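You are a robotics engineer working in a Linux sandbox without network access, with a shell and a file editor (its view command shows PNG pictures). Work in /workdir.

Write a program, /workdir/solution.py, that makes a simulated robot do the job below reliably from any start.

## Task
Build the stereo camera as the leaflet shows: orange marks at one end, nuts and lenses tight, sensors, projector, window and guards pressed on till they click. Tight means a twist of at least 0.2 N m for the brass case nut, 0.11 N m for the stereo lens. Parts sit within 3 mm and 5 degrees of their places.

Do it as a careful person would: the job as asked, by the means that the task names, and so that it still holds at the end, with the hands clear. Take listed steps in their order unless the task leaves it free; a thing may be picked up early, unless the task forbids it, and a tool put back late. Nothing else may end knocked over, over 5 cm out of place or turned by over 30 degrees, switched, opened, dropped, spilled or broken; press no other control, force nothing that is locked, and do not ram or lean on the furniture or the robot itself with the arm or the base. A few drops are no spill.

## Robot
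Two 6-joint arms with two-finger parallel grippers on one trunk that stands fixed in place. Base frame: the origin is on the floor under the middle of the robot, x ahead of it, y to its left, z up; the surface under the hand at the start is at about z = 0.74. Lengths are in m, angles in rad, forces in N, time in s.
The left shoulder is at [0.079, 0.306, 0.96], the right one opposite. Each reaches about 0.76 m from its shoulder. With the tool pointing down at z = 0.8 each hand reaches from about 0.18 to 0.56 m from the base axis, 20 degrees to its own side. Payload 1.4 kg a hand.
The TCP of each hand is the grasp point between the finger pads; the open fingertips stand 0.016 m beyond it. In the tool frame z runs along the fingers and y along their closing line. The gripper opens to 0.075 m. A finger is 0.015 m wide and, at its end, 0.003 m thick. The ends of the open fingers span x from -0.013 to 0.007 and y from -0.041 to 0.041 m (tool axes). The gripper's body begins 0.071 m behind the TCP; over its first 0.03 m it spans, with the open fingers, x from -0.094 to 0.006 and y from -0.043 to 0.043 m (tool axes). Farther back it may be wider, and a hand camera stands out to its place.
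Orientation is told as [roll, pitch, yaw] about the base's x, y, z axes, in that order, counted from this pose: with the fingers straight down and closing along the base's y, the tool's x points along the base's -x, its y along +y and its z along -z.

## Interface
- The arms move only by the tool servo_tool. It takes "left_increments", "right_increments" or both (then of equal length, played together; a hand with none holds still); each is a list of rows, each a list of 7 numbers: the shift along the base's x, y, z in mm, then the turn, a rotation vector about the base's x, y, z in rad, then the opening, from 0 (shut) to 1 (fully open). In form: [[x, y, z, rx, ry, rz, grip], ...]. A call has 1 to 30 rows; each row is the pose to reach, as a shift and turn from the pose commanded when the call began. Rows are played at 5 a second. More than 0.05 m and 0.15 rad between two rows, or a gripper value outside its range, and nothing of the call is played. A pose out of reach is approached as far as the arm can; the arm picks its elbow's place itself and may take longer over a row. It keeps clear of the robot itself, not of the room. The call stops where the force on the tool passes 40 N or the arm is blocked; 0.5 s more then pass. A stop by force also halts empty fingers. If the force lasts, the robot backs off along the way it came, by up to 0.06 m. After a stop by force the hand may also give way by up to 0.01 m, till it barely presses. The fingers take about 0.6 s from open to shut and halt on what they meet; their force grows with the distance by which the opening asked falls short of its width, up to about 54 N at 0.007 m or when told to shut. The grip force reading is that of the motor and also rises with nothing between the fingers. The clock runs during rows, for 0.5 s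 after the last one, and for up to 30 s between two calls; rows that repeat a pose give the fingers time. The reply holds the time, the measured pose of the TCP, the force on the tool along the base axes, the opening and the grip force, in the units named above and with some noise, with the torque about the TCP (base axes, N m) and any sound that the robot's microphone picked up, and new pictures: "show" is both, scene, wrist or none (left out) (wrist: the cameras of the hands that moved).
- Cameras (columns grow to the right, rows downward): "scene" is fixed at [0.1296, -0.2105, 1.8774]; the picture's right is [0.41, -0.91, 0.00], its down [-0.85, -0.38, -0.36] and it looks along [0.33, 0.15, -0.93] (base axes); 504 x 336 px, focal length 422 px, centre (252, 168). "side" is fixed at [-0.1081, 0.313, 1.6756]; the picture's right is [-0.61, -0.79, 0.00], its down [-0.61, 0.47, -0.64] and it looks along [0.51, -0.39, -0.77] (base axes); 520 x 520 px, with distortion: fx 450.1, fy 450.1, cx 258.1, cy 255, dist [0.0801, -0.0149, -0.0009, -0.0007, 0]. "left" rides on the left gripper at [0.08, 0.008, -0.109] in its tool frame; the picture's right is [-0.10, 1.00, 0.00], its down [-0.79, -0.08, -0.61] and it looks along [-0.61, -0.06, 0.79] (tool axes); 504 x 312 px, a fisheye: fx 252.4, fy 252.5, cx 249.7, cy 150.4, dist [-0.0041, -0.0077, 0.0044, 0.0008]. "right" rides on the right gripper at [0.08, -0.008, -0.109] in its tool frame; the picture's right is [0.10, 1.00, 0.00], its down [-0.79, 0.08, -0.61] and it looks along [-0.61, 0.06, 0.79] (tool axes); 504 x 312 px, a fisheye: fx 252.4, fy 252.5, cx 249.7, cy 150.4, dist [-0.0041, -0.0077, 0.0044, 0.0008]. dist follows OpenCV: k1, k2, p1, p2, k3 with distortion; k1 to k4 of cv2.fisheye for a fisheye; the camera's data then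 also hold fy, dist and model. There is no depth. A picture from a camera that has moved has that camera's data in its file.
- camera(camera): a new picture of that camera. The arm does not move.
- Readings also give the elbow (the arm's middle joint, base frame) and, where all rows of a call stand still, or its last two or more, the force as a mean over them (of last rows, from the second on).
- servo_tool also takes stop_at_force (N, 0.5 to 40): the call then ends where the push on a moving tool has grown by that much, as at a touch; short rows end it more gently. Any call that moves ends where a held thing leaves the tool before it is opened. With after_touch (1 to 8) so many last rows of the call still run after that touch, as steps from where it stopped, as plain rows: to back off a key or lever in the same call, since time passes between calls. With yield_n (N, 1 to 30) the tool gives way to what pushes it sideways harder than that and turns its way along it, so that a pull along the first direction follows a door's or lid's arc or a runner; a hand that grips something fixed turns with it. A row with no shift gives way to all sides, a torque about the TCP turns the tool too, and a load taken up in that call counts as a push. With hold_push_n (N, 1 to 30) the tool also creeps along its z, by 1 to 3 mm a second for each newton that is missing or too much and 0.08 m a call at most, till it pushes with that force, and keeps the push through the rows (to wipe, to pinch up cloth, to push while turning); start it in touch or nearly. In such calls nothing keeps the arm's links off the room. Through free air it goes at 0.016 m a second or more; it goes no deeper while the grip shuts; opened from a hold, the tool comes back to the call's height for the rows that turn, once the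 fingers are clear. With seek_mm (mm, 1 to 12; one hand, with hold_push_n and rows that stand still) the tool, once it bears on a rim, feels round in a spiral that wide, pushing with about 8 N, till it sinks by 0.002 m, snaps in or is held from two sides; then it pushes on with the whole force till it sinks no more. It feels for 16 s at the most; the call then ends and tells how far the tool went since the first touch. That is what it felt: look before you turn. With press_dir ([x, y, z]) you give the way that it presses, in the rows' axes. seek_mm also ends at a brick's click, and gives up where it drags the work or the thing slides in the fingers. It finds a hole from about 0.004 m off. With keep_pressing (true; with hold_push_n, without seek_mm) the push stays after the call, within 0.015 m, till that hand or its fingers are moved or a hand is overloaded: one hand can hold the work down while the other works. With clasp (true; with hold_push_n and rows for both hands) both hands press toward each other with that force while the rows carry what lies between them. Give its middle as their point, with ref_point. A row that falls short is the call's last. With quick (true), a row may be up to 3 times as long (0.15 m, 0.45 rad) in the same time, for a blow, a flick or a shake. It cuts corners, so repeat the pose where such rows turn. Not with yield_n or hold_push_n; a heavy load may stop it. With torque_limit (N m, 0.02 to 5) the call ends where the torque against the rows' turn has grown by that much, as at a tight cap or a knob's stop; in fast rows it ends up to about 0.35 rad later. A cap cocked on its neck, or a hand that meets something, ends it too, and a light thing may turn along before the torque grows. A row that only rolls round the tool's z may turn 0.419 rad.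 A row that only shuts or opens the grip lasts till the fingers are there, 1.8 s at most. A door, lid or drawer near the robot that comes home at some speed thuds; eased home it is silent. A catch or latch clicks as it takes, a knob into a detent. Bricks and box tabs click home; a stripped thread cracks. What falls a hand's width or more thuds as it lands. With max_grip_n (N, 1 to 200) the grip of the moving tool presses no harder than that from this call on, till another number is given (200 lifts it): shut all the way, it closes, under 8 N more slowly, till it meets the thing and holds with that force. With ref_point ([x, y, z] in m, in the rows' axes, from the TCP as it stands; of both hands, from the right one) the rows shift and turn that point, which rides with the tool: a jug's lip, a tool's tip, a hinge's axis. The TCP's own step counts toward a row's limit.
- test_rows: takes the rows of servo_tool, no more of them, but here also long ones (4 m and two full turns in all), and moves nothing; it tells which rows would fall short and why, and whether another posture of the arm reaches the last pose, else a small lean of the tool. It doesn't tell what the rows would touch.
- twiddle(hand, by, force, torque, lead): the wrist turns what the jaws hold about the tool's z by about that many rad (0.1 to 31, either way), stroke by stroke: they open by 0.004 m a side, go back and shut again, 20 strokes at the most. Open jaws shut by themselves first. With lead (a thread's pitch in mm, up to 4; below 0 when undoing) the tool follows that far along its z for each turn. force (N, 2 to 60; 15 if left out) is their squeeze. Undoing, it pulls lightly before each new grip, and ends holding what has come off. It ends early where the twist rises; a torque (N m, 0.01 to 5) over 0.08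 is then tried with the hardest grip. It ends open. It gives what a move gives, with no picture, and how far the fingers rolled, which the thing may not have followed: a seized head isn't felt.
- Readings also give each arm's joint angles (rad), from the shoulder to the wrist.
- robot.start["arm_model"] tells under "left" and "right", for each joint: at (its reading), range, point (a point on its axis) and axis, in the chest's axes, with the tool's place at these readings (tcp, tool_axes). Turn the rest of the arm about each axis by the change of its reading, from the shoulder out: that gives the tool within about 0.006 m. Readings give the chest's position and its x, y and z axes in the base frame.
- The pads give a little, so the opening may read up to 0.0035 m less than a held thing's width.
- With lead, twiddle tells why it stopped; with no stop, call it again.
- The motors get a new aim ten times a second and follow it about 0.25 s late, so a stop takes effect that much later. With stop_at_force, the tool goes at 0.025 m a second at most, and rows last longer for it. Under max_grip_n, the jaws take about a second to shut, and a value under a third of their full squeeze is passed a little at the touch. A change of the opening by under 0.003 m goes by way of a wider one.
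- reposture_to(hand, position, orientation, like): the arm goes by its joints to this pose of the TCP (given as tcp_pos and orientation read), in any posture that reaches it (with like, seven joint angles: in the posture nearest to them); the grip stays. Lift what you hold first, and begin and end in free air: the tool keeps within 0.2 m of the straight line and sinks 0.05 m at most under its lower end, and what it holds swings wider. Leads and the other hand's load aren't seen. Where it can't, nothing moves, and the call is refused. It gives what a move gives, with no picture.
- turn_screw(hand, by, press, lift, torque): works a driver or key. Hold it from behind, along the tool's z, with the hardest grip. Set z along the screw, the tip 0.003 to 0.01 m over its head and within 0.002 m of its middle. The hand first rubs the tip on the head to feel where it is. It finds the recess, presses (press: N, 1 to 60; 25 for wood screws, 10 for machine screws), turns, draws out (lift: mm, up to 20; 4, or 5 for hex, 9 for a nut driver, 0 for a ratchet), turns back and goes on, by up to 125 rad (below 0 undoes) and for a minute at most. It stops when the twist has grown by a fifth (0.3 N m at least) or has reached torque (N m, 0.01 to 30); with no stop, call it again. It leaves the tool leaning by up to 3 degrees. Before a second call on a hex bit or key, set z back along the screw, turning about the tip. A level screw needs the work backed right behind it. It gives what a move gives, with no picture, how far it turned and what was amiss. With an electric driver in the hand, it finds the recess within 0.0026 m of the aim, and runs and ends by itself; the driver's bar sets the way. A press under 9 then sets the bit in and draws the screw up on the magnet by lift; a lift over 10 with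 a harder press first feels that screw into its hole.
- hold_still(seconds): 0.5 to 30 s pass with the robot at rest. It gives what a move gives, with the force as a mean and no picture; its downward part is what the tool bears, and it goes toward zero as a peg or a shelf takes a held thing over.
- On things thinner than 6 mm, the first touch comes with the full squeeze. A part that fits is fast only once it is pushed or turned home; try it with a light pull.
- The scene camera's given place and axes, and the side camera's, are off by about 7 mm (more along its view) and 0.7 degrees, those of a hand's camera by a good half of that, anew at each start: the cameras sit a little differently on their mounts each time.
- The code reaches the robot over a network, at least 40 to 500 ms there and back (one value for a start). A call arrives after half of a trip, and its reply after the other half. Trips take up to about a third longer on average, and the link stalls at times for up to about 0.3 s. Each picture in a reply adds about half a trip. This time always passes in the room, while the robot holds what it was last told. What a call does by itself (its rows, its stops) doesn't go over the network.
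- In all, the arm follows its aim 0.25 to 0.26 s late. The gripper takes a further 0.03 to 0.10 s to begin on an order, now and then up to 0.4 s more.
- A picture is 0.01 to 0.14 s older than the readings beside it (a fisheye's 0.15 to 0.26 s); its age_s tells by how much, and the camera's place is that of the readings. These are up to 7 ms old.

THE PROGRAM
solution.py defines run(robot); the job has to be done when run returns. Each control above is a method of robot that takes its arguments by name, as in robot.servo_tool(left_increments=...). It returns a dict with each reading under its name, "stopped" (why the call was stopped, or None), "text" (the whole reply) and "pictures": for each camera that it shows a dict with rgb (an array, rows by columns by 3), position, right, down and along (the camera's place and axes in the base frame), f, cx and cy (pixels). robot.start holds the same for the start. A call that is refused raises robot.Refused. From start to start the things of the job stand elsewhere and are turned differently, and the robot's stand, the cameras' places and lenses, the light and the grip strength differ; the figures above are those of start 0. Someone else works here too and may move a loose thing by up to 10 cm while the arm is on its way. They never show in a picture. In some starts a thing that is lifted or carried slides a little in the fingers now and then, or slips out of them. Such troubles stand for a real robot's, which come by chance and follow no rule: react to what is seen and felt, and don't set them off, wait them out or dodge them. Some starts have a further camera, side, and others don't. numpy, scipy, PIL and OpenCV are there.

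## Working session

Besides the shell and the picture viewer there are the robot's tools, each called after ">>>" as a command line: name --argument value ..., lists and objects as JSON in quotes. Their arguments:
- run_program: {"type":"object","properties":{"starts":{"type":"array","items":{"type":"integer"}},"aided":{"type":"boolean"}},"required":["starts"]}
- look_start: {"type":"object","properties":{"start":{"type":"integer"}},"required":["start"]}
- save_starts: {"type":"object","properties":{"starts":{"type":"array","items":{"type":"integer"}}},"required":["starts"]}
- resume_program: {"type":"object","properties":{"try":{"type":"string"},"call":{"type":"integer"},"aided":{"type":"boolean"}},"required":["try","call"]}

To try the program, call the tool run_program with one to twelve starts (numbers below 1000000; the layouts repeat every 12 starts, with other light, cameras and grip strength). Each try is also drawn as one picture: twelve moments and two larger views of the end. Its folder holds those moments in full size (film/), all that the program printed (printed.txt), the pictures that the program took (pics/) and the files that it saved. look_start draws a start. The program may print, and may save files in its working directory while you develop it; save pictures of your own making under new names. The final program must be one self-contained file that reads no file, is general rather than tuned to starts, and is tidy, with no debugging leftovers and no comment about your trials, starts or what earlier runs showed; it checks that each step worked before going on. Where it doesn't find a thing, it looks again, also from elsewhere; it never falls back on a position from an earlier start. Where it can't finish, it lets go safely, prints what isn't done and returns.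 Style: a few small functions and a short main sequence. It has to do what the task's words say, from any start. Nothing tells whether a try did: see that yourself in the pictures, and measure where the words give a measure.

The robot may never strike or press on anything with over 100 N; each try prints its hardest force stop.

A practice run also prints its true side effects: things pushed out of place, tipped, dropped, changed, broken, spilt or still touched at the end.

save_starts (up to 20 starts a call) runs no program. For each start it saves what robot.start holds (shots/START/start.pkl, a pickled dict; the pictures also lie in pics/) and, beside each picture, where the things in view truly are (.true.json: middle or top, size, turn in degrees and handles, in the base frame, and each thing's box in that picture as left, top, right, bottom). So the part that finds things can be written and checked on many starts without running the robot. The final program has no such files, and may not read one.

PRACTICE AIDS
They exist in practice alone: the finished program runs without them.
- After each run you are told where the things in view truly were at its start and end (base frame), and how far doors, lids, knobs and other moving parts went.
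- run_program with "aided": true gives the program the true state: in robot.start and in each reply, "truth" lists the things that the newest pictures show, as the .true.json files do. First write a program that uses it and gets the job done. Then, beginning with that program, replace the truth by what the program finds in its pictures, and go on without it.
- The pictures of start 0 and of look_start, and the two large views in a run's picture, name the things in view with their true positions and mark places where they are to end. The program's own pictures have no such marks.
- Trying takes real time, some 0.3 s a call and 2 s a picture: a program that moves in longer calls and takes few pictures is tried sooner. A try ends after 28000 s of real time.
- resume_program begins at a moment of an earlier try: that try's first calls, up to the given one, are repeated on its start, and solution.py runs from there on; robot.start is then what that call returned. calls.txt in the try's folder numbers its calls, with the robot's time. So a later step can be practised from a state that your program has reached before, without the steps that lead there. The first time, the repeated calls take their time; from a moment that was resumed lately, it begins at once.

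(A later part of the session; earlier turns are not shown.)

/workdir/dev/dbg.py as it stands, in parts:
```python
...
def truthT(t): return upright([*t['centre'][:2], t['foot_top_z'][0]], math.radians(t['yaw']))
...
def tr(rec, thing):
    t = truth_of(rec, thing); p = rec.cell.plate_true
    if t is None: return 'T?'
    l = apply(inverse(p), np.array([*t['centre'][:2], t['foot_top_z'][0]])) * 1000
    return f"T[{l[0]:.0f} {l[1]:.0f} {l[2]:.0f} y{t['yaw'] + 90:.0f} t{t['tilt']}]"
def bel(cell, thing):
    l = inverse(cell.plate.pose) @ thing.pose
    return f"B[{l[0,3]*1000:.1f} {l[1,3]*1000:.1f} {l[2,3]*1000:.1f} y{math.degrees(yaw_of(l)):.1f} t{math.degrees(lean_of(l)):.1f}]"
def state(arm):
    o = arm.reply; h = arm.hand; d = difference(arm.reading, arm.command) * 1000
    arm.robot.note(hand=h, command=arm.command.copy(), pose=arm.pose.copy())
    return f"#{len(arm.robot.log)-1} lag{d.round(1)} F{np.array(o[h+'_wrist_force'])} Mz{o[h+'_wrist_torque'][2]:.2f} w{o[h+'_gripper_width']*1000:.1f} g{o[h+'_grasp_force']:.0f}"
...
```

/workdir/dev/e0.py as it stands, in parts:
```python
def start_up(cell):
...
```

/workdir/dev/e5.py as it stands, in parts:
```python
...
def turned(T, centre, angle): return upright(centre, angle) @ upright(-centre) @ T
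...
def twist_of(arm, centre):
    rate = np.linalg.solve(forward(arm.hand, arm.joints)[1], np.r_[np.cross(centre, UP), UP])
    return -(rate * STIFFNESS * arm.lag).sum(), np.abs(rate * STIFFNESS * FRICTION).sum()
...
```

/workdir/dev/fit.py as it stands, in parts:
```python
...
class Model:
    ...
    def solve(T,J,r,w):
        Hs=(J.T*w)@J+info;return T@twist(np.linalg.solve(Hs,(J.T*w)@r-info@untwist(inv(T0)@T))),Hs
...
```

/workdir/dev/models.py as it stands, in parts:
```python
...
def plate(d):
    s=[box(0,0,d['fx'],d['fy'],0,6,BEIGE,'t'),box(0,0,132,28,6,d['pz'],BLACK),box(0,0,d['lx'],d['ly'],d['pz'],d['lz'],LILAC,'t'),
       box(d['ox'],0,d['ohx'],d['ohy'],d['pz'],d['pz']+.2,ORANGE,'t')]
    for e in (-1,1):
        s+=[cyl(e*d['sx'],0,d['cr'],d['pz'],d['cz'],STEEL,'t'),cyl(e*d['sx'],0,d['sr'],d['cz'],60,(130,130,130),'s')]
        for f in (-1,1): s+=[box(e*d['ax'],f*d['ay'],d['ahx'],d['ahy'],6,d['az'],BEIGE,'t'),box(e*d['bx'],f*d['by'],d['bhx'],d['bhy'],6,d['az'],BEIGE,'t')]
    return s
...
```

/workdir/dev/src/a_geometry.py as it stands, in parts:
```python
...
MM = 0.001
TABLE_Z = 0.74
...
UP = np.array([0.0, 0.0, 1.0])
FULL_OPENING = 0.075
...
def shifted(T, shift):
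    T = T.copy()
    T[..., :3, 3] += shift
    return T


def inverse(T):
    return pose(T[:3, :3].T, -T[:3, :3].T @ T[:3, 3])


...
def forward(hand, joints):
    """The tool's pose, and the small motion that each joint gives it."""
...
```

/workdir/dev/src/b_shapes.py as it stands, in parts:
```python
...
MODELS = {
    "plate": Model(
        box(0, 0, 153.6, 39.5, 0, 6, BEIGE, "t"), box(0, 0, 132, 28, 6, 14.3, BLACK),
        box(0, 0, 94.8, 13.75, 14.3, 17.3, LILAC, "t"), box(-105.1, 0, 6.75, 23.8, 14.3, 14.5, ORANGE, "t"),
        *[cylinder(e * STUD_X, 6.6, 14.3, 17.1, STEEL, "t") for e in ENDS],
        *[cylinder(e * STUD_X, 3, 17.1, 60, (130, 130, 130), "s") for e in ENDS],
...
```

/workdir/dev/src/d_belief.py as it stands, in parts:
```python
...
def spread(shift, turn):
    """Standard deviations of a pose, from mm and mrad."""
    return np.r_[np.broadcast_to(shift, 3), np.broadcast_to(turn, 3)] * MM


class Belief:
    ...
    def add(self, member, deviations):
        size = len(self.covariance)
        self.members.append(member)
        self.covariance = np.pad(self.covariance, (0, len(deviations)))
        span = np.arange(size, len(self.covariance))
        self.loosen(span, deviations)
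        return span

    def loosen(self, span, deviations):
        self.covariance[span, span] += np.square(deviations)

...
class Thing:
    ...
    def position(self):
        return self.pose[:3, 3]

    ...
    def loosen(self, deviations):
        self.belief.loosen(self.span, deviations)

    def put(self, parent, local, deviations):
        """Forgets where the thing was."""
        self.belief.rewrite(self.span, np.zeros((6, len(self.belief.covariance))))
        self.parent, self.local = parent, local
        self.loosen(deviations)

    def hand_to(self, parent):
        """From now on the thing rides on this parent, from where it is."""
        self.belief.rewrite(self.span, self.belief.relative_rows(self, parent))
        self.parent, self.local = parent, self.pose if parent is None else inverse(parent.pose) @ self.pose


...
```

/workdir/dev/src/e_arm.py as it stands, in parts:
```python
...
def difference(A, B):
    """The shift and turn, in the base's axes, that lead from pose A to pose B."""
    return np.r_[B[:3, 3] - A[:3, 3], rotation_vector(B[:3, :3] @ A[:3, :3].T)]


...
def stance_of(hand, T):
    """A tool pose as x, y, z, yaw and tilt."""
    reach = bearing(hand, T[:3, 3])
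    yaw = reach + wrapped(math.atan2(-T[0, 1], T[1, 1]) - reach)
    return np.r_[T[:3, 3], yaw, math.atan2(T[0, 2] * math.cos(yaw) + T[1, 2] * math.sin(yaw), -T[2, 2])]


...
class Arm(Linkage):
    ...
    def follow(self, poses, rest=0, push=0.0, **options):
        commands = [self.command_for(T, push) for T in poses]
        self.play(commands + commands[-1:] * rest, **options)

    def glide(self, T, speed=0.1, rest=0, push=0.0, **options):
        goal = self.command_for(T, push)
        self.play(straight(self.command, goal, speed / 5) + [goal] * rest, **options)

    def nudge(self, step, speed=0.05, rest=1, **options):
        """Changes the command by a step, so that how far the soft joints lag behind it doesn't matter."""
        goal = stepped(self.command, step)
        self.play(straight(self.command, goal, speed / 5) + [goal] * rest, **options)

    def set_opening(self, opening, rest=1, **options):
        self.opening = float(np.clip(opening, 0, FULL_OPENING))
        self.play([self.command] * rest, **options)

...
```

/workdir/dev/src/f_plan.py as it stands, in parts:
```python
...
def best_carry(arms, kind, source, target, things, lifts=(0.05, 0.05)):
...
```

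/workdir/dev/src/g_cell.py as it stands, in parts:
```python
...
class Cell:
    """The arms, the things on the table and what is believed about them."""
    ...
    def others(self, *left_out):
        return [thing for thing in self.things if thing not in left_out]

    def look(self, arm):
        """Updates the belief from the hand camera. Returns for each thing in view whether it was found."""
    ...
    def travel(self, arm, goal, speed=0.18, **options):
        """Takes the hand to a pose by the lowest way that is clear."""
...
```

```bash
cd /workdir; cat dev/dbg.py dev/e0.py dev/e5.py dev/core.py dev/mk.sh dev/sub.py dev/t11.py
```

```text
# ======== development only
import pickle, time
np.set_printoptions(precision=1, suppress=True, linewidth=200)
class Rec:
    def __init__(s, robot):
        s.r = robot; s.log = [('start', {}, robot.start, {})]; s.start = robot.start; s.Refused = robot.Refused; s.cell = None; s.truth = robot.start.get('truth')
    def __getattr__(s, n):
        f = getattr(s.r, n)
        def g(**k):
            o = f(**k); s.log.append((n, k, o, {}))
            if o.get('pictures') and 'truth' in o: s.truth = o['truth']
            keys = ('clock', 'left', 'right', 'chest', 'stops so far')
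            extra = [l for l in o.get('text', '').split('\n') if l.strip() and (not l.startswith(keys) or 'reach' in l)]
            if o.get('stopped') or extra: print('   #', len(s.log) - 1, o.get('stopped'), ' | '.join(extra)[:300])
            return o
        return g
    def note(s, **k): s.log[-1][3].update(k)
    def save(s): pickle.dump(s.log, open('log.pkl', 'wb'))
def truthT(t): return upright([*t['centre'][:2], t['foot_top_z'][0]], math.radians(t['yaw']))
def truth_of(rec, thing):
    c = [t for t in rec.truth or [] if t['name'].split()[-1] == thing.kind]
    if not c: return None
    t = min(c, key=lambda t: np.linalg.norm(np.array(t['centre']) - thing.position))
    return t if np.linalg.norm(np.array(t['centre']) - thing.position) < .08 else None
def tr(rec, thing):
    t = truth_of(rec, thing); p = rec.cell.plate_true
    if t is None: return 'T?'
    l = apply(inverse(p), np.array([*t['centre'][:2], t['foot_top_z'][0]])) * 1000
    return f"T[{l[0]:.0f} {l[1]:.0f} {l[2]:.0f} y{t['yaw'] + 90:.0f} t{t['tilt']}]"
def bel(cell, thing):
    l = inverse(cell.plate.pose) @ thing.pose
    return f"B[{l[0,3]*1000:.1f} {l[1,3]*1000:.1f} {l[2,3]*1000:.1f} y{math.degrees(yaw_of(l)):.1f} t{math.degrees(lean_of(l)):.1f}]"
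def state(arm):
    o = arm.reply; h = arm.hand; d = difference(arm.reading, arm.command) * 1000
    arm.robot.note(hand=h, command=arm.command.copy(), pose=arm.pose.copy())
    return f"#{len(arm.robot.log)-1} lag{d.round(1)} F{np.array(o[h+'_wrist_force'])} Mz{o[h+'_wrist_torque'][2]:.2f} w{o[h+'_gripper_width']*1000:.1f} g{o[h+'_grasp_force']:.0f}"
_believe = believe; MATCHES = []
def believe(match, thing, bias, slack=None):
    _believe(match, thing, bias, slack)
    if getattr(match, 'surprise', 0) > 20: print('   surprise', thing.kind, round(match.surprise), (untwist(inverse(match.expected) @ match.T) * 1000).round(1))
_match_thing = match_thing
def match_thing(picture, thing, things, slack=0.0):
    m = _match_thing(picture, thing, things, slack); rec = REC[0]
    if m.in_view >= 12:
        rec.log[-1][3].setdefault('matches', []).append(dict(kind=thing.kind, hand=getattr(picture.camera.parent, 'hand', 'scene'), T=m.T, expected=m.expected, score=m.score, count=m.count, pixels=getattr(m, 'pixels', None), agrees=getattr(m, 'agrees', None), held=thing.parent is picture.camera.parent, mount=picture.camera.local, others=[(o.kind, inverse(o.pose) @ thing.pose) for o in things if o is not thing and overlap(picture.camera, thing, o)]))
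    return m
REC = [None]
def aided_cell(rec):
    cell = rec.cell = Cell(rec)
    for t in rec.start['truth']:
        k = t['name'].split()[-1]
        if k in MODELS:
            T = truthT(t); T[2, 3] = TABLE_Z
            th = cell.add(k, T, spread([2, 2, .05], [.2, .2, 15]) if k != 'plate' else spread([.3, .3, .01], [.01, .01, .3]))
            if k == 'plate': cell.plate, cell.plate_true = th, T
    print([t.kind for t in cell.things])
    return cell
def run(robot):
    rec = REC[0] = Rec(robot)
    try: experiment(rec)
    finally: rec.save()
def start_up(cell):
    for arm in cell.arms:
        print('cal', arm.calibrate_camera(arm.picture()))
    for arm in sorted(cell.arms, key=lambda a: -SIDE[a.hand] * a.pose[1, 3]): cell.park(arm)
    for arm in cell.arms:
        s = SIDE[arm.hand]; p = cell.plate.position
        for d, yaw, tilt in (([-.12, .1 * s, .17], -.45 * s, .2), ([-.03, .03 * s, .12], -.4 * s, .45)):
            cell.travel(arm, tool_pose(p + d, yaw, tilt), rest=3, look=True); f = cell.look(arm); print(arm.hand, {t.kind: v for t, v in f.items()})
        cell.park(arm)
def pick(cell, thing, c):
    arm = c.arm; rec = cell.robot
    arm.opening = min(FULL_OPENING, c.grip.width + 16 * MM)
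    goal = lambda up: shifted(thing.pose @ c.taking, UP * up)
    cell.travel(arm, goal(thing.model.height - c.grip.tips + .03), rest=3, look=True); f = cell.look(arm); a = f.get(thing)
    arm.glide(goal(thing.model.height - c.grip.tips + .008), rest=3, look=True); f = cell.look(arm); b = f.get(thing)
    arm.nudge(difference(arm.pose, goal(.005))); arm.nudge(difference(arm.pose, goal(0)), rest=3, look=True); f = cell.look(arm); print(' at', a, b, f.get(thing), (difference(arm.pose, goal(0)) * 1000))
    arm.set_opening(0, 3); thing.hand_to(arm); arm.held = thing; thing.loosen(spread([.7, .7, .3], 10))
    arm.glide(shifted(arm.pose, UP * .045), rest=3, look=True); f = cell.look(arm)
    print(' lifted', f.get(thing), 'in hand', untwist(c.taking @ thing.local) * 1000, bel(cell, thing), tr(rec, thing), state(arm))
def tool_goal(cell, thing, c, seat, up):
    base = inverse(thing.local); spin = 0
    if thing.kind not in ONE_WAY_ROUND:
        spin = math.atan2(-c.leaving[0, 1], c.leaving[1, 1]) - math.atan2(-base[0, 1], base[1, 1])
        if thing.kind == 'sensor': spin = round(spin / (math.pi / 2)) * math.pi / 2
    return seat() @ upright(UP * up, spin) @ base
def align(cell, thing, c, seat, up):
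    arm = c.arm; rec = cell.robot; goal = lambda u: tool_goal(cell, thing, c, seat, u)
    cell.travel(arm, goal(up + .012), rest=3, look=True); f = cell.look(arm); print(' over', f.get(thing), bel(cell, thing), tr(rec, thing), state(arm))
    for u in (up + .006, up + .003):
        arm.nudge(goal(u), rest=3, look=True); f = cell.look(arm); print(' align', f.get(thing), bel(cell, thing), tr(rec, thing), state(arm))
    return goal
def push(cell, thing, arm, steps, size=.002, limit=.012):
    for k in range(steps):
        arm.play([shifted(arm.command, -UP * size)] * 3, look=True); print(' push', bel(cell, thing), end=''); f = cell.look(arm); print('->', f.get(thing), bel(cell, thing), tr(cell.robot, thing), state(arm))
        if arm.cut_short or (arm.reading[2, 3] - arm.command[2, 3]) > limit: break
def release(cell, thing, c, parent):
    arm = c.arm
    arm.play([arm.reading] * 2); print(' relaxed', state(arm))
    arm.set_opening(c.grip.width + 4 * MM, 2); thing.hand_to(parent); arm.held = None; thing.loosen(spread(1, 15))
    arm.glide(shifted(arm.pose, UP * .045), rest=3, look=True); f = cell.look(arm); print(' left', f.get(thing), bel(cell, thing), tr(cell.robot, thing))
def choose(cell, kind, seat):
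    cs = [(best_carry(cell.arms, kind, t.pose, seat(), cell.others(t)), t) for t in cell.things if t.kind == kind and t.parent is None]
    c, t = max(cs, key=lambda a: a[0].merit); print('==', kind, c.arm.hand, round(c.merit, 2), c.grip.x, np.degrees(stance_of(c.arm.hand, seat() @ c.leaving)[3:]))
    for arm in cell.arms:
        if arm is not c.arm and abs(arm.pose[1, 3]) < .39: cell.park(arm)
    return c, t
def miss_of(arm, thing, T):
    ends = np.array([[e * STUD_X * MM * (thing.kind in ONE_WAY_ROUND), 0, 0] for e in ENDS])
    return (apply(T @ thing.local, ends) - apply(thing.pose, ends))
def turned(T, centre, angle): return upright(centre, angle) @ upright(-centre) @ T
def enter(cell, thing, c, seat, entry, gap=.004):
    arm = c.arm; rec = cell.robot; goal = lambda u: tool_goal(cell, thing, c, seat, u)
    height = lambda: (inverse(seat()) @ thing.pose)[2, 3]; inside = lambda: height() < entry - min(.002, entry * .45)
    cell.travel(arm, goal(max(entry + .012, .03)), rest=3, look=True); f = cell.look(arm); print(' over', f.get(thing), bel(cell, thing), tr(rec, thing), state(arm))
    for attempt in range(6):
        if attempt: arm.glide(goal(entry + gap + .004))
        arm.glide(goal(entry + gap - .002), rest=3, look=True); cell.look(arm); ms = []
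        for k in range(7):
            m = miss_of(arm, thing, goal(entry + gap)); ms.append(float(round(np.linalg.norm(m[:, :2], axis=1).max() * 1000, 1)))
            if ms[-1] < (.6 if thing.kind not in ONE_WAY_ROUND else 1): break
            d = difference(arm.pose, goal(entry + gap)) * [.7, .7, .1, .3, .3, .6]; d[:2] = .7 * m.mean(0)[:2]
            arm.nudge(d)
        h0 = height(); bias = difference(arm.command_for(goal(h0)), arm.command) * [1, 1, 0, 1, 1, 1]
        path = [stepped(arm.command_for(goal(h)), bias) for h in np.linspace(h0, entry - .001, 4)[1:]] + [stepped(arm.command_for(goal(entry - .001), F), bias) for F in (1, 2, 3, 3, 3, 3)]
        arm.play(path, look=True); f = cell.look(arm)
        print(' peck', ms, round((h0 - entry) * 1000, 1), '->', round((height() - entry) * 1000, 1), f.get(thing), bel(cell, thing), tr(rec, thing), state(arm))
        if inside(): break
        if thing.kind == 'projector':
            base = c.leaving.copy(); way = 1 if attempt % 2 == 0 else -1
            for k in range(10):
                c.leaving = upright([0, 0, 0], way * .15) @ c.leaving; m = miss_of(arm, thing, goal(entry)); bias[:2] += .6 * m[0, :2]
                end = stepped(arm.command_for(goal(entry), 2.5), bias); arm.play(straight(arm.command, end, 1, .05) + [end] * 2, look=True); cell.look(arm)
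                print('  sweep', (m[0] * 1000).round(1), bel(cell, thing), tr(rec, thing))
                if height() < entry - .0015: break
            if height() < entry - .0015: break
    return goal, height
def press(cell, thing, arm, goal, height, forces):
    h = max(height(), 0)
    for F in forces:
        arm.glide(goal(min(h, .003)), speed=.04, push=F, rest=3, look=True); b = bel(cell, thing); f = cell.look(arm); print(' press', F, b, f.get(thing), bel(cell, thing), tr(cell.robot, thing), state(arm))
        if 'snap' in arm.reply['text'] or 'click' in arm.reply['text']: break
    arm.glide(goal(max(height(), 0)), speed=.06, push=2, rest=1)
def let_go(cell, thing, c, parent):
    arm = c.arm; arm.held = None
    arm.glide(arm.pose, rest=1)
    arm.set_opening(c.grip.width + 4 * MM, 2); thing.hand_to(parent); thing.loosen(spread(1, 15))
    arm.glide(shifted(arm.pose, UP * .045), rest=3, look=True); f = cell.look(arm); print(' left', f.get(thing), bel(cell, thing), tr(cell.robot, thing))
def do(cell, kind, parent, x, z, entry, forces, keep=False):
    seat = lambda: parent.pose @ upright([x * MM, 0, z * MM])
    c, t = choose(cell, kind, seat); pick(cell, t, c)
    if kind == 'projector': c.leaving = upright([0, 0, 0], -.3) @ c.leaving
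    goal, height = enter(cell, t, c, seat, entry * MM)
    if entry > 16 and height() < entry * MM - .001: c.arm.glide(goal(.002), speed=.03)
    if entry > 16: height = lambda: 0
    press(cell, t, c.arm, goal, height, forces)
    if not keep: let_go(cell, t, c, parent)
    return t, c, seat
def twist_of(arm, centre):
    rate = np.linalg.solve(forward(arm.hand, arm.joints)[1], np.r_[np.cross(centre, UP), UP])
    return -(rate * STIFFNESS * arm.lag).sum(), np.abs(rate * STIFFNESS * FRICTION).sum()
def screw(cell, t, c, seat, strokes, limit):
    arm = c.arm; rec = cell.robot; centre = seat()[:3, 3]
    angles = np.radians(np.arange(-60, 61, 5)); T0 = arm.pose
    good = ease(arm, np.array([turned(T0, centre, a) for a in angles])) > .5; lo, hi = angles[good].min(), angles[good].max(); print(' range', np.degrees([lo, hi]))
    a = 0; total = 0; zs = lambda: (inverse(seat()) @ t.pose)[2, 3]; z0 = zs(); stalls = 0
    for s in range(strokes):
        while a > lo + .01:
            b = max(lo, a - (.7 if zs() > .002 else .12)); z = zs() - z0
            arm.follow([shifted(turned(T0, centre, x), UP * z) for x in np.linspace(a, b, 8 if a - b > .3 else 3)[1:]], push=3, rest=3, look=True); total += a - b; a = b
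            f = cell.look(arm); tq = twist_of(arm, centre)
            print(' turn', round(np.degrees(total)), f.get(t), bel(cell, t), tr(rec, t), 'tq %.2f fr %.2f' % tq, state(arm))
            if tq[0] > limit or 'crack' in arm.reply['text'] or arm.width < .01: print(' stalled'); return
        arm.glide(arm.pose, rest=1); arm.set_opening(c.grip.width + 7 * MM, 2); t.hand_to(cell.plate); t.loosen(spread(.5, 10)); z = zs() - z0
        arm.follow([shifted(turned(T0, centre, x), UP * z) for x in np.linspace(lo, hi, 20)[1:]], rest=3, look=True); a = hi; f = cell.look(arm)
        print(' back', f.get(t), bel(cell, t), tr(rec, t), 'tq %.2f fr %.2f' % twist_of(arm, centre)); arm.set_opening(0, 2); t.hand_to(arm); t.loosen(spread(1, 10))
def experiment(rec):
    cell = aided_cell(rec); start_up(cell); P = cell.plate; F = [5, 8, 12, 16, 20]
    board = do(cell, 'board', P, 0, 17.3, 42.7, [2])[0]
    for x in (-62, 62): do(cell, 'sensor', board, x, 1.7, 5.6, F)
    do(cell, 'projector', board, 0, 1.7, 5.6, F)
    for x in (-116, 116): do(cell, 'spacer', P, x, 19.3, 40.7, [2])
    shell = do(cell, 'shell', P, 0, 14.3, 45.7, [2])[0]
    t, c, seat = do(cell, 'nut', P, -116, 44.8, 15.2, [3], keep=True)
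    screw(cell, t, c, seat, 14, 1.2); let_go(cell, t, c, P)
import glob
for _f in sorted(glob.glob('/workdir/dev/src/[a-y]_*.py')): exec(compile(open(_f).read(),_f,'exec'))
import pickle,sys
sys.path.insert(0,'/workdir/dev')
from mont import mont
np.set_printoptions(precision=2,suppress=True,linewidth=200)
def draw(pic,ms,s=2):
    im=cv2.resize(pic.rgb[...,::-1].copy(),None,fx=s,fy=s,interpolation=cv2.INTER_CUBIC)
    for m in ms:
        if not hasattr(m,'pixels'): continue
        for u,g in zip(m.pixels,m.agrees): cv2.circle(im,tuple(((u+.5)*s*16-8).round().astype(int)),12,(0,255,0) if g else (0,0,255),-1,cv2.LINE_AA,4)
    c,_=cv2.findContours(cv2.resize(pic.hidden,None,fx=s,fy=s),cv2.RETR_LIST,cv2.CHAIN_APPROX_NONE);cv2.drawContours(im,c,-1,(255,128,0),1)
    return im
def Tof(o,h): return pose(Rotation.from_euler('xyz',o[h+'_orientation']).as_matrix()@TOOL_DOWN,o[h+'_tcp_pos'])
def camT(p):
    U,_,V=np.linalg.svd(np.array([p['right'],p['down'],p['along']],float).T);return pose(U@V,p['position'])
def truthT(t): return upright([*t['centre'][:2],t['foot_top_z'][0]],math.radians(t['yaw']))
#!/bin/bash
cd /workdir; cat dev/src/[a-y]_*.py dev/dbg.py "$@" > solution.py; python -c "import ast;ast.parse(open('solution.py').read())"
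def sub(f,pairs):
    f=f if '/' in f else '/workdir/dev/src/'+f
    s=open(f).read()
    for a,b in pairs:
        assert s.count(a)>=1,(f,a)
        s=s.replace(a,b)
    open(f,'w').write(s)
exec(open('/workdir/dev/core.py').read())
import json,glob,time
def layout(s):
    D={}
    for f in glob.glob(f'shots/{s}/pics/*.true.json')+glob.glob(f'shots/{s+12}/pics/*.true.json'):
        d=json.load(open(f));d=d if isinstance(d,list) else d['things']
        for t in d: D[(t['name'],round(t['centre'][0],2),round(t['centre'][1],2))]=t
    return list(D.values())
PL={0:(.475,-.12),8:(.475,-.12),9:(.475,-.12),1:(.525,.08),2:(.425,-.12),3:(.475,-.02),4:(.525,.03),5:(.525,.03),11:(.525,.03),6:(.525,-.02),7:(.575,.03),10:(.475,-.07)}
SEQ=[('board',0,17.3),('sensor',-62,19.3),('sensor',62,19.3),('projector',0,19.3),('spacer',-116,19.3),('spacer',116,19.3),('shell',0,14.3),('nut',-116,45),('nut',116,45),('lens',-62,46),('lens',62,46),('window',0,40),('guard',-62,45),('guard',62,45)]
if __name__=='__main__':
  for s in range(12):
    class R: start=pickle.load(open(f'shots/{s}/start.pkl','rb'))
    B=Belief();arms=[Arm(R,B,h) for h in SIDE];things=[Thing(B,t['name'].split()[-1],None,truthT(t),spread(0,0)) for t in layout(s) if t['name'].split()[-1] in GRIPS]
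    plate=Thing(B,'plate',None,upright([*PL[s],TABLE_Z],-np.pi/2),spread(0,0));things.append(plate);out='';t0=time.time()
    for kind,x,z in SEQ:
        tg=plate.pose@upright([x*MM,0,z*MM]);c=[(best_carry(arms,kind,t.pose,tg,[u for u in things if u is not t]),t) for t in things if t.kind==kind and t.parent is None]
        if not c: out+=f' {kind[:3]}:??';continue
        c,t=max(c,key=lambda a:a[0].merit);st=stance_of(c.arm.hand,tg@c.leaving)
        out+=f' {kind[:3]}:{c.arm.hand[0]}{c.merit:.1f}/{np.degrees(st[4]):.0f}/{np.degrees(st[3]):.0f}'
        t.put(plate,upright([x*MM,0,z*MM]),spread(0,0))
    print(s,out,round(time.time()-t0,1))
```

View /workdir/start0/pics/000_scene.png

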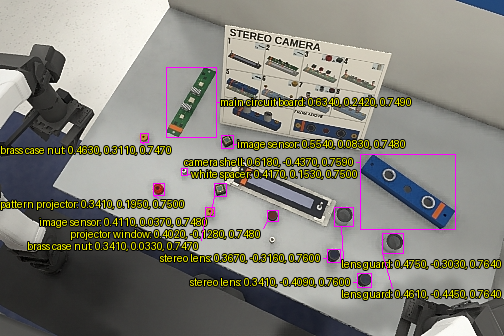

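```bash
cd /workdir; ls runs/013_start1 runs/013_start1/film view | head -80; cat dev/mont.py; tail -5 runs/013_start1/calls.txt; python - <<'E'
import json
d=json.load(open('shots/1/pics/000_scene.true.json'))
d=d if isinstance(d,list) else d['things']
for t in d: print(t)
E
```

```text
runs/013_start1:
calls.txt
film
film.png
log.pkl
pics
printed.txt
solution.py

runs/013_start1/film:
00_0s.png
01_39s.png
02_62s.png
03_97s.png
04_122s.png
05_177s.png
06_227s.png
07_314s.png
08_387s.png
09_533s.png
10_631s.png
11_708s.png

view:
a.png
b.png
board.png
shell.png
import sys,cv2,numpy as np
def mont(ims,cols,s=1.0,out='/workdir/view/a.png',labels=None):
    ims=[cv2.resize(i,None,fx=s,fy=s,interpolation=cv2.INTER_CUBIC) for i in ims]
    h=max(i.shape[0] for i in ims); w=max(i.shape[1] for i in ims)
    rows=(len(ims)+cols-1)//cols
    M=np.zeros((rows*h,cols*w,3),np.uint8)
    for k,i in enumerate(ims):
        M[k//cols*h:k//cols*h+i.shape[0],k%cols*w:k%cols*w+i.shape[1]]=i
        if labels: cv2.putText(M,str(labels[k]),(k%cols*w+4,k//cols*h+16),0,0.5,(0,255,255),1,cv2.LINE_AA)
    cv2.imwrite(out,M)
if __name__=='__main__':
    cols=int(sys.argv[1]); s=float(sys.argv[2]); fs=sys.argv[3:]
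    mont([cv2.imread(f) for f in fs],cols,s,labels=[f.split('/')[-1][:-4] for f in fs])
348 702.0 s servo_tool
349 703.5 s servo_tool
350 704.6 s servo_tool
351 705.9 s servo_tool
352 707.8 s servo_tool
{'name': 'main circuit board', 'centre': [0.639, 0.336, 0.749], 'size': [0.25, 0.044, 0.018], 'yaw': -90.0, 'tilt': 0, 'foot_top_z': [0.74, 0.758], 'box': [271, 245, 350, 296]}
{'name': 'white spacer', 'centre': [0.412, 0.359, 0.75], 'size': [0.014, 0.014, 0.021], 'yaw': -33.0, 'tilt': 0, 'foot_top_z': [0.74, 0.761]}
{'name': 'white spacer', 'centre': [0.566, 0.374, 0.75], 'size': [0.014, 0.014, 0.021], 'yaw': 35.0, 'tilt': 0, 'foot_top_z': [0.74, 0.761]}
{'name': 'camera shell', 'centre': [0.665, -0.266, 0.759], 'size': [0.264, 0.056, 0.038], 'yaw': 174.0, 'tilt': 0, 'foot_top_z': [0.74, 0.778], 'box': [101, 149, 167, 229]}
{'name': 'image sensor', 'centre': [0.403, 0.229, 0.748], 'size': [0.028, 0.028, 0.016], 'yaw': -143.0, 'tilt': 0, 'foot_top_z': [0.74, 0.756], 'box': [306, 182, 317, 192]}
{'name': 'image sensor', 'centre': [0.409, 0.42, 0.748], 'size': [0.028, 0.028, 0.016], 'yaw': -122.0, 'tilt': 0, 'foot_top_z': [0.74, 0.756], 'box': [360, 209, 372, 222]}
{'name': 'pattern projector', 'centre': [0.515, 0.467, 0.75], 'size': [0.029, 0.029, 0.019], 'yaw': -67.0, 'tilt': 0, 'foot_top_z': [0.74, 0.759], 'box': [361, 248, 372, 258]}
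{'name': 'projector window', 'centre': [0.377, -0.128, 0.748], 'size': [0.028, 0.028, 0.016], 'yaw': -16.0, 'tilt': 0, 'foot_top_z': [0.74, 0.756], 'box': [212, 126, 221, 135]}
{'name': 'brass case nut', 'centre': [0.458, 0.337, 0.747], 'size': [0.024, 0.024, 0.015], 'yaw': -83.0, 'tilt': 0, 'foot_top_z': [0.74, 0.755], 'box': [332, 213, 340, 221]}
{'name': 'stereo lens', 'centre': [0.389, -0.204, 0.76], 'size': [0.03, 0.03, 0.039], 'yaw': 120.0, 'tilt': 0, 'foot_top_z': [0.74, 0.779], 'box': [189, 117, 199, 129]}
{'name': 'lens guard', 'centre': [0.513, -0.18, 0.764], 'size': [0.042, 0.042, 0.048], 'yaw': 81.0, 'tilt': 0, 'foot_top_z': [0.74, 0.788], 'box': [174, 150, 189, 167]}
{'name': 'brass case nut', 'centre': [0.342, 0.459, 0.747], 'size': [0.024, 0.024, 0.015], 'yaw': -96.0, 'tilt': 0, 'foot_top_z': [0.74, 0.755], 'box': [382, 198, 390, 206]}
{'name': 'stereo lens', 'centre': [0.352, -0.378, 0.76], 'size': [0.03, 0.03, 0.039], 'yaw': 114.0, 'tilt': 0, 'foot_top_z': [0.74, 0.779], 'box': [147, 84, 158, 97]}
{'name': 'lens guard', 'centre': [0.465, -0.35, 0.764], 'size': [0.042, 0.042, 0.048], 'yaw': -87.0, 'tilt': 0, 'foot_top_z': [0.74, 0.788], 'box': [135, 114, 151, 131]}
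{'name': 'camera back plate', 'centre': [0.525, 0.08, 0.773], 'size': [0.264, 0.056, 0.054], 'yaw': -90.0, 'tilt': 0, 'foot_top_z': [0.746, 0.8], 'box': [212, 173, 294, 226]}
```

```bash
cd /workdir; ls runs/003_start0/pics | head -40; ls runs/002_start7/pics | head -40; ls pics | head
```

```text
000_scene.pngls: cannot access 'runs/003_start0/pics': No such file or directory
```

View /workdir/runs/013_start1/film.png

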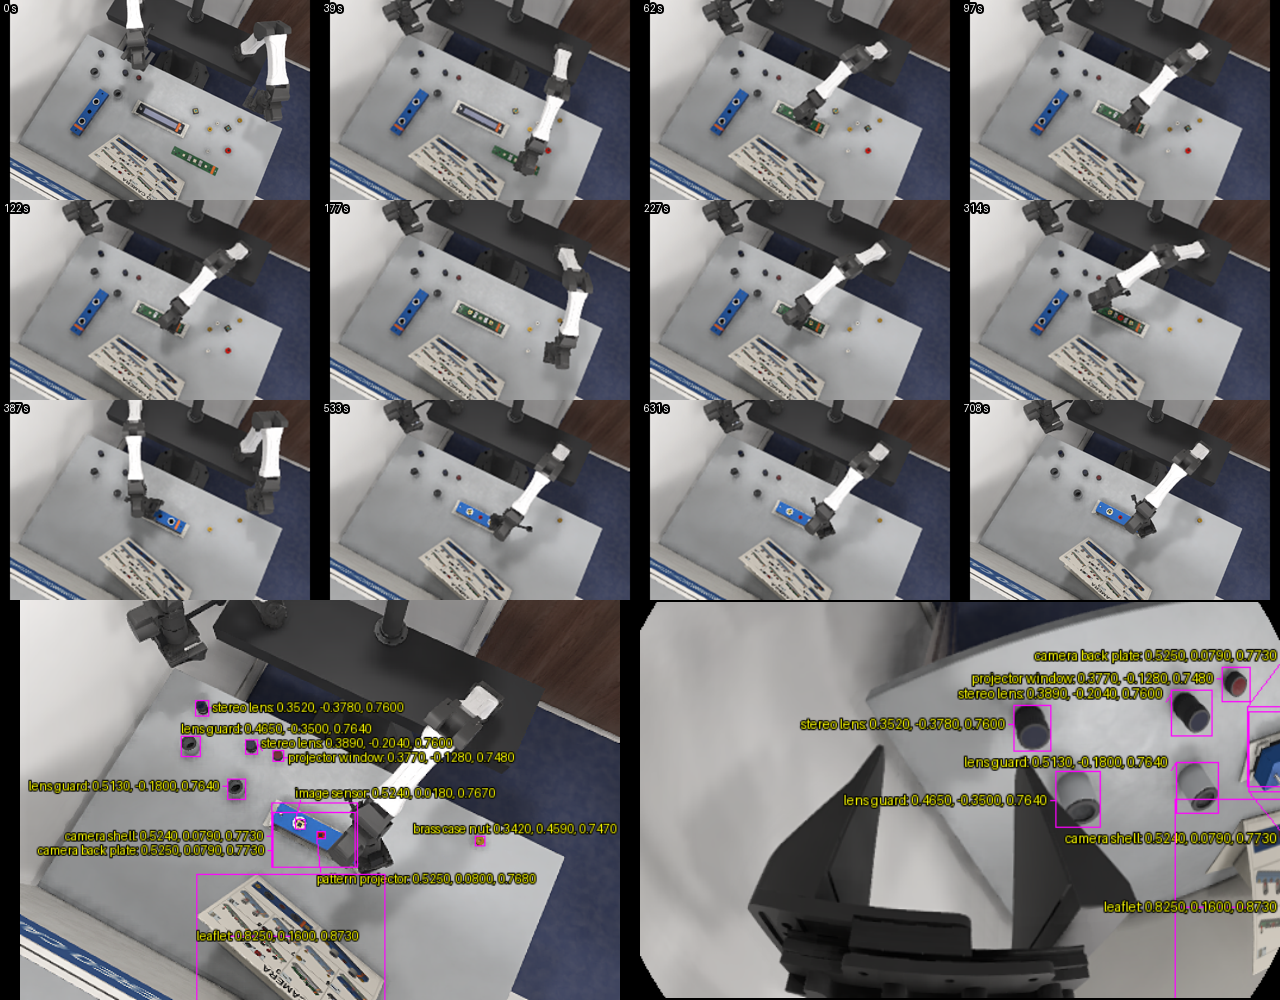

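```bash
cd /workdir; cat >> dev/dbg.py <<'E'
def resumed_cell(rec):
    truth = {}; rec.start = dict(rec.start); rec.start['pictures'] = dict(rec.start.get('pictures') or {})
    for cam in ('scene', 'left', 'right'):
        o = rec.camera(camera=cam); rec.start['pictures'][cam] = o['pictures'][cam]
        for t in o['truth']: truth[t['name'], round(t['centre'][0], 2), round(t['centre'][1], 2)] = t
    cell = rec.cell = Cell(rec)
    for t in sorted(truth.values(), key=lambda t: 'plate' not in t['name']):
        k = t['name'].split()[-1]
        if k in MODELS:
            T = truthT(t); on = T[2, 3] > TABLE_Z + .01
            if not on: T[2, 3] = TABLE_Z
            th = cell.add(k, T, spread([2, 2, .05], [.2, .2, 15]) if k != 'plate' else spread([.3, .3, .01], [.01, .01, .3]))
            if k == 'plate': cell.plate, cell.plate_true = th, T
            if on: th.put(cell.plate, inverse(cell.plate.pose) @ T, spread(.5, 5))
    for a in cell.arms: a.opening = a.width; a.adrift = True; a.set_opening(FULL_OPENING, 4)
    print([(t.kind, t.parent is not None) for t in cell.things])
    return cell
E
cat > dev/e6.py <<'E'
def grab(cell, thing, c):
    arm = c.arm; arm.opening = min(FULL_OPENING, c.grip.width + 12 * MM)
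    goal = lambda up: shifted(thing.pose @ c.taking, UP * up)
    cell.travel(arm, goal(thing.model.height - c.grip.tips + .03), rest=3, look=True); cell.look(arm)
    arm.glide(goal(thing.model.height - c.grip.tips + .008), rest=3, look=True); cell.look(arm)
    arm.nudge(difference(arm.pose, goal(.005))); arm.nudge(difference(arm.pose, goal(0)), rest=3, look=True); cell.look(arm)
    arm.set_opening(0, 3); thing.hand_to(arm); thing.loosen(spread([.7, .7, .3], 10))
def torques(arm, centre):
    rate = np.linalg.solve(forward(arm.hand, arm.joints)[1], np.r_[np.cross(centre, UP), UP])
    return 'tq %.2f fr %.2f' % twist_of(arm, centre) + ' M' + str(np.array(arm.reply[arm.hand + '_wrist_torque']) * 100) + ' jl' + str((arm.lag * 1000).round(0))
def experiment(rec):
    cell = resumed_cell(rec); start_up(cell); P = cell.plate
    t = [t for t in cell.things if t.kind == 'nut' and t.parent is P][0]
    c = best_carry(cell.arms, 'nut', t.pose, t.pose, cell.others(t)); arm = c.arm; grab(cell, t, c); centre = t.position.copy(); T0 = arm.pose; a = 0
    print(np.degrees(stance_of(arm.hand, T0)[3:]))
    for s in range(12):
        for b in np.arange(a - .08, -.5, -.08):
            arm.follow([turned(T0, centre, (a + b) / 2), turned(T0, centre, b)], push=1, rest=3); a = b
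            print(' a %.0f true %.1f' % (np.degrees(b), np.degrees(stance_of(arm.hand, arm.pose)[3] - stance_of(arm.hand, T0)[3])), torques(arm, centre), state(arm))
            if 'crack' in arm.reply['text']: return
        arm.follow([turned(T0, centre, b)], push=1, rest=1, look=True); cell.look(arm); print(' end', bel(cell, t), tr(rec, t))
        arm.glide(arm.pose, rest=1); arm.set_opening(c.grip.width + 7 * MM, 2); t.hand_to(P); t.loosen(spread(.5, 10))
        arm.follow([turned(T0, centre, x) for x in np.linspace(a, .5, 10)[1:]], rest=3, look=True); a = .5; cell.look(arm)
        print(' back', bel(cell, t), tr(rec, t), torques(arm, centre)); arm.set_opening(0, 2); t.hand_to(arm); t.loosen(spread(1, 10))
E
dev/mk.sh dev/e0.py dev/e5.py dev/e6.py
```

```text
(no output)
```

>>> resume_program --try "013_start1" --call 352 --aided true

```text
start 1: the program ran to its end; ended at 1091 s after 220 calls; force stops 0; side effects: sc nut0 is still touched; picture: runs/014_start1/film.png
truly, at the start (base frame, m): main circuit board middle [0.639, 0.336, 0.749], turned -90.0 degrees; white spacer middle [0.412, 0.359, 0.75], turned -33.0 degrees; white spacer middle [0.566, 0.374, 0.75], turned 35.0 degrees; camera shell middle [0.665, -0.266, 0.759], turned 174.0 degrees; image sensor middle [0.403, 0.229, 0.748], turned -143.0 degrees; image sensor middle [0.409, 0.42, 0.748], turned -122.0 degrees; pattern projector middle [0.515, 0.467, 0.75], turned -67.0 degrees; projector window middle [0.377, -0.128, 0.748], turned -16.0 degrees; brass case nut middle [0.458, 0.337, 0.747], turned -83.0 degrees; stereo lens middle [0.389, -0.204, 0.76], turned 120.0 degrees; lens guard middle [0.513, -0.18, 0.764], turned 81.0 degrees; brass case nut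 middle [0.342, 0.459, 0.747], turned -96.0 degrees; stereo lens middle [0.352, -0.378, 0.76], turned 114.0 degrees; lens guard middle [0.465, -0.35, 0.764], turned -87.0 degrees; camera back plate middle [0.525, 0.08, 0.773], turned -90.0 degrees
truly, at the end (base frame, m): main circuit board middle [0.525, 0.08, 0.766], turned -90.0 degrees; white spacer middle [0.525, 0.196, 0.769], turned -50.0 degrees; white spacer middle [0.524, -0.036, 0.769], turned -11.0 degrees; camera shell middle [0.525, 0.08, 0.773], turned -90.0 degrees; image sensor middle [0.524, 0.018, 0.767], turned -180.0 degrees; pattern projector middle [0.525, 0.08, 0.768], turned -85.0 degrees; projector window middle [0.377, -0.128, 0.748], turned -16.0 degrees; brass case nut middle [0.526, 0.196, 0.791], turned -138.0 degrees; stereo lens middle [0.389, -0.204, 0.76], turned 120.0 degrees; lens guard middle [0.513, -0.18, 0.764], turned 81.0 degrees; brass case nut middle [0.342, 0.459, 0.747], turned -96.0 degrees; stereo lens middle [0.352, -0.378, 0.76], turned 114.0 degrees; lens guard middle [0.465, -0.35, 0.764], turned -87.0 degrees; camera back plate middle [0.525, 0.08, 0.773], turned -90.0 degrees; leaflet middle [0.825, 0.16, 0.873], turned -102.0 degrees
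 Mz0.18 w22.8 g52
 a -26 true -24.2 tq 0.89 fr 0.30 M[-23.  13.  29.] jl[ -3.  16. -15.  28. -10. -38.] #198 lag[ -3.    1.7  -4.4   7.2  20.8 -35.4] F[-1.6 -0.9  0.1] Mz0.29 w22.8 g51
 end B[-115.8 0.1 44.5 y-38.2 t0.7] T[-117 0 44 y-31 t0]
 back B[-115.7 -0.1 44.5 y-39.4 t0.6] T[-117 0 44 y-31 t0] tq -0.13 fr 0.23 M[-3. -3. -7.] jl[-3.  7. -9.  8. -1. -0.]
 a 24 true 26.5 tq 0.41 fr 0.22 M[-9.  4. 33.] jl[ -3.  10.  -2.  12. -20. -41.] #204 lag[ -4.5   0.6  -4.9   3.4  25.7 -42.7] F[3.2 0.  2.6] Mz0.33 w22.8 g52
 a 19 true 21.6 tq 0.44 fr 0.20 M[-20.  -1.  28.] jl[ -4.   9.   0.  12. -20. -38.] #205 lag[ -4.6   1.4  -4.8   2.   24.8 -38.4] F[-0.6  0.   1.9] Mz0.28 w22.7 g52
 a 15 true 17.1 tq 0.52 fr 0.16 M[ 0.  0. 36.] jl[ -6.   6.   4.  13. -22. -40.] #206 lag[ -5.4   2.1  -4.6   1.8  25.4 -39.2] F[ 1.5 -1.8  2. ] Mz0.36 w22.2 g51
 a 10 true 13.3 tq 0.66 fr 0.13 M[ 1. -1. 44.] jl[ -8.   6.   5.  11. -26. -51.] #207 lag[ -5.3   2.8  -4.8   2.5  24.4 -49.1] F[ 1.  -1.2  1.4] Mz0.44 w22.2 g52
 a 6 true 8.9 tq 0.68 fr 0.10 M[-7.  7. 47.] jl[ -8.   8.   1.  18. -24. -55.] #208 lag[ -5.4   3.2  -4.7   6.2  26.1 -51.9] F[ 1.5 -1.6  1.7] Mz0.47 w22.2 g52
 a 1 true 4.6 tq 0.73 fr 0.11 M[-13.  -4.  51.] jl[ -6.   8.   1.  18. -23. -59.] #209 lag[ -5.6   3.   -5.    8.8  24.9 -57.1] F[-0.3 -1.2  0.5] Mz0.51 w22.4 g52
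 a -3 true 0.4 tq 0.85 fr 0.14 M[-13.   0.  56.] jl[ -8.   9.  -1.  25. -24. -67.] #210 lag[ -6.    3.8  -5.1  10.7  27.8 -63.2] F[ 1.3 -0.5  1.1] Mz0.56 w22.7 g52
 a -8 true -4.3 tq 0.87 fr 0.17 M[-16.  -3.  55.] jl[ -7.  10.  -3.  28. -23. -66.] #211 lag[ -6.    3.8  -5.   11.   27.4 -61.6] F[-2.1 -0.4  0.8] Mz0.55 w22.7 g52
 a -13 true -9.4 tq 0.82 fr 0.20 M[-22.   2.  48.] jl[ -6.  11.  -5.  33. -17. -57.] #212 lag[ -6.4   3.7  -4.9  12.8  29.6 -53.1] F[-1.8 -0.6  0.9] Mz0.48 w22.5 g52
 a -17 true -14.3 tq 0.85 fr 0.24 M[-17.   3.  50.] jl[ -5.  12.  -9.  41. -13. -52.] #213 lag[ -7.    3.7  -5.   14.2  33.7 -47.3] F[-1.8 -0.7 -0.9] Mz0.50 w22.5 g52
 a -22 true -18.4 tq 0.90 fr 0.27 M[-8.  8. 56.] jl[ -5.  10.  -5.  36. -12. -60.] #214 lag[ -6.7   3.9  -4.9  16.7  28.  -54.7] F[-1.2 -1.7  0.5] Mz0.56 w22.6 g51
 a -26 true -22.5 tq 1.10 fr 0.29 M[-20.  10.  58.] jl[ -6.  11.  -7.  40. -13. -70.] #215 lag[ -6.6   4.5  -4.9  17.7  27.  -62.8] F[-0.9 -0.9  1.1] Mz0.58 w22.6 g52
 end B[-114.0 2.3 43.0 y-90.7 t0.3] T[-117 1 44 y-48 t0]
 back B[-115.7 1.2 43.9 y-91.2 t0.5] T[-117 1 44 y-48 t0] tq -0.00 fr 0.23 M[-1. -3. -7.] jl[-3.  1. -0.  4. -3.  2.]
```

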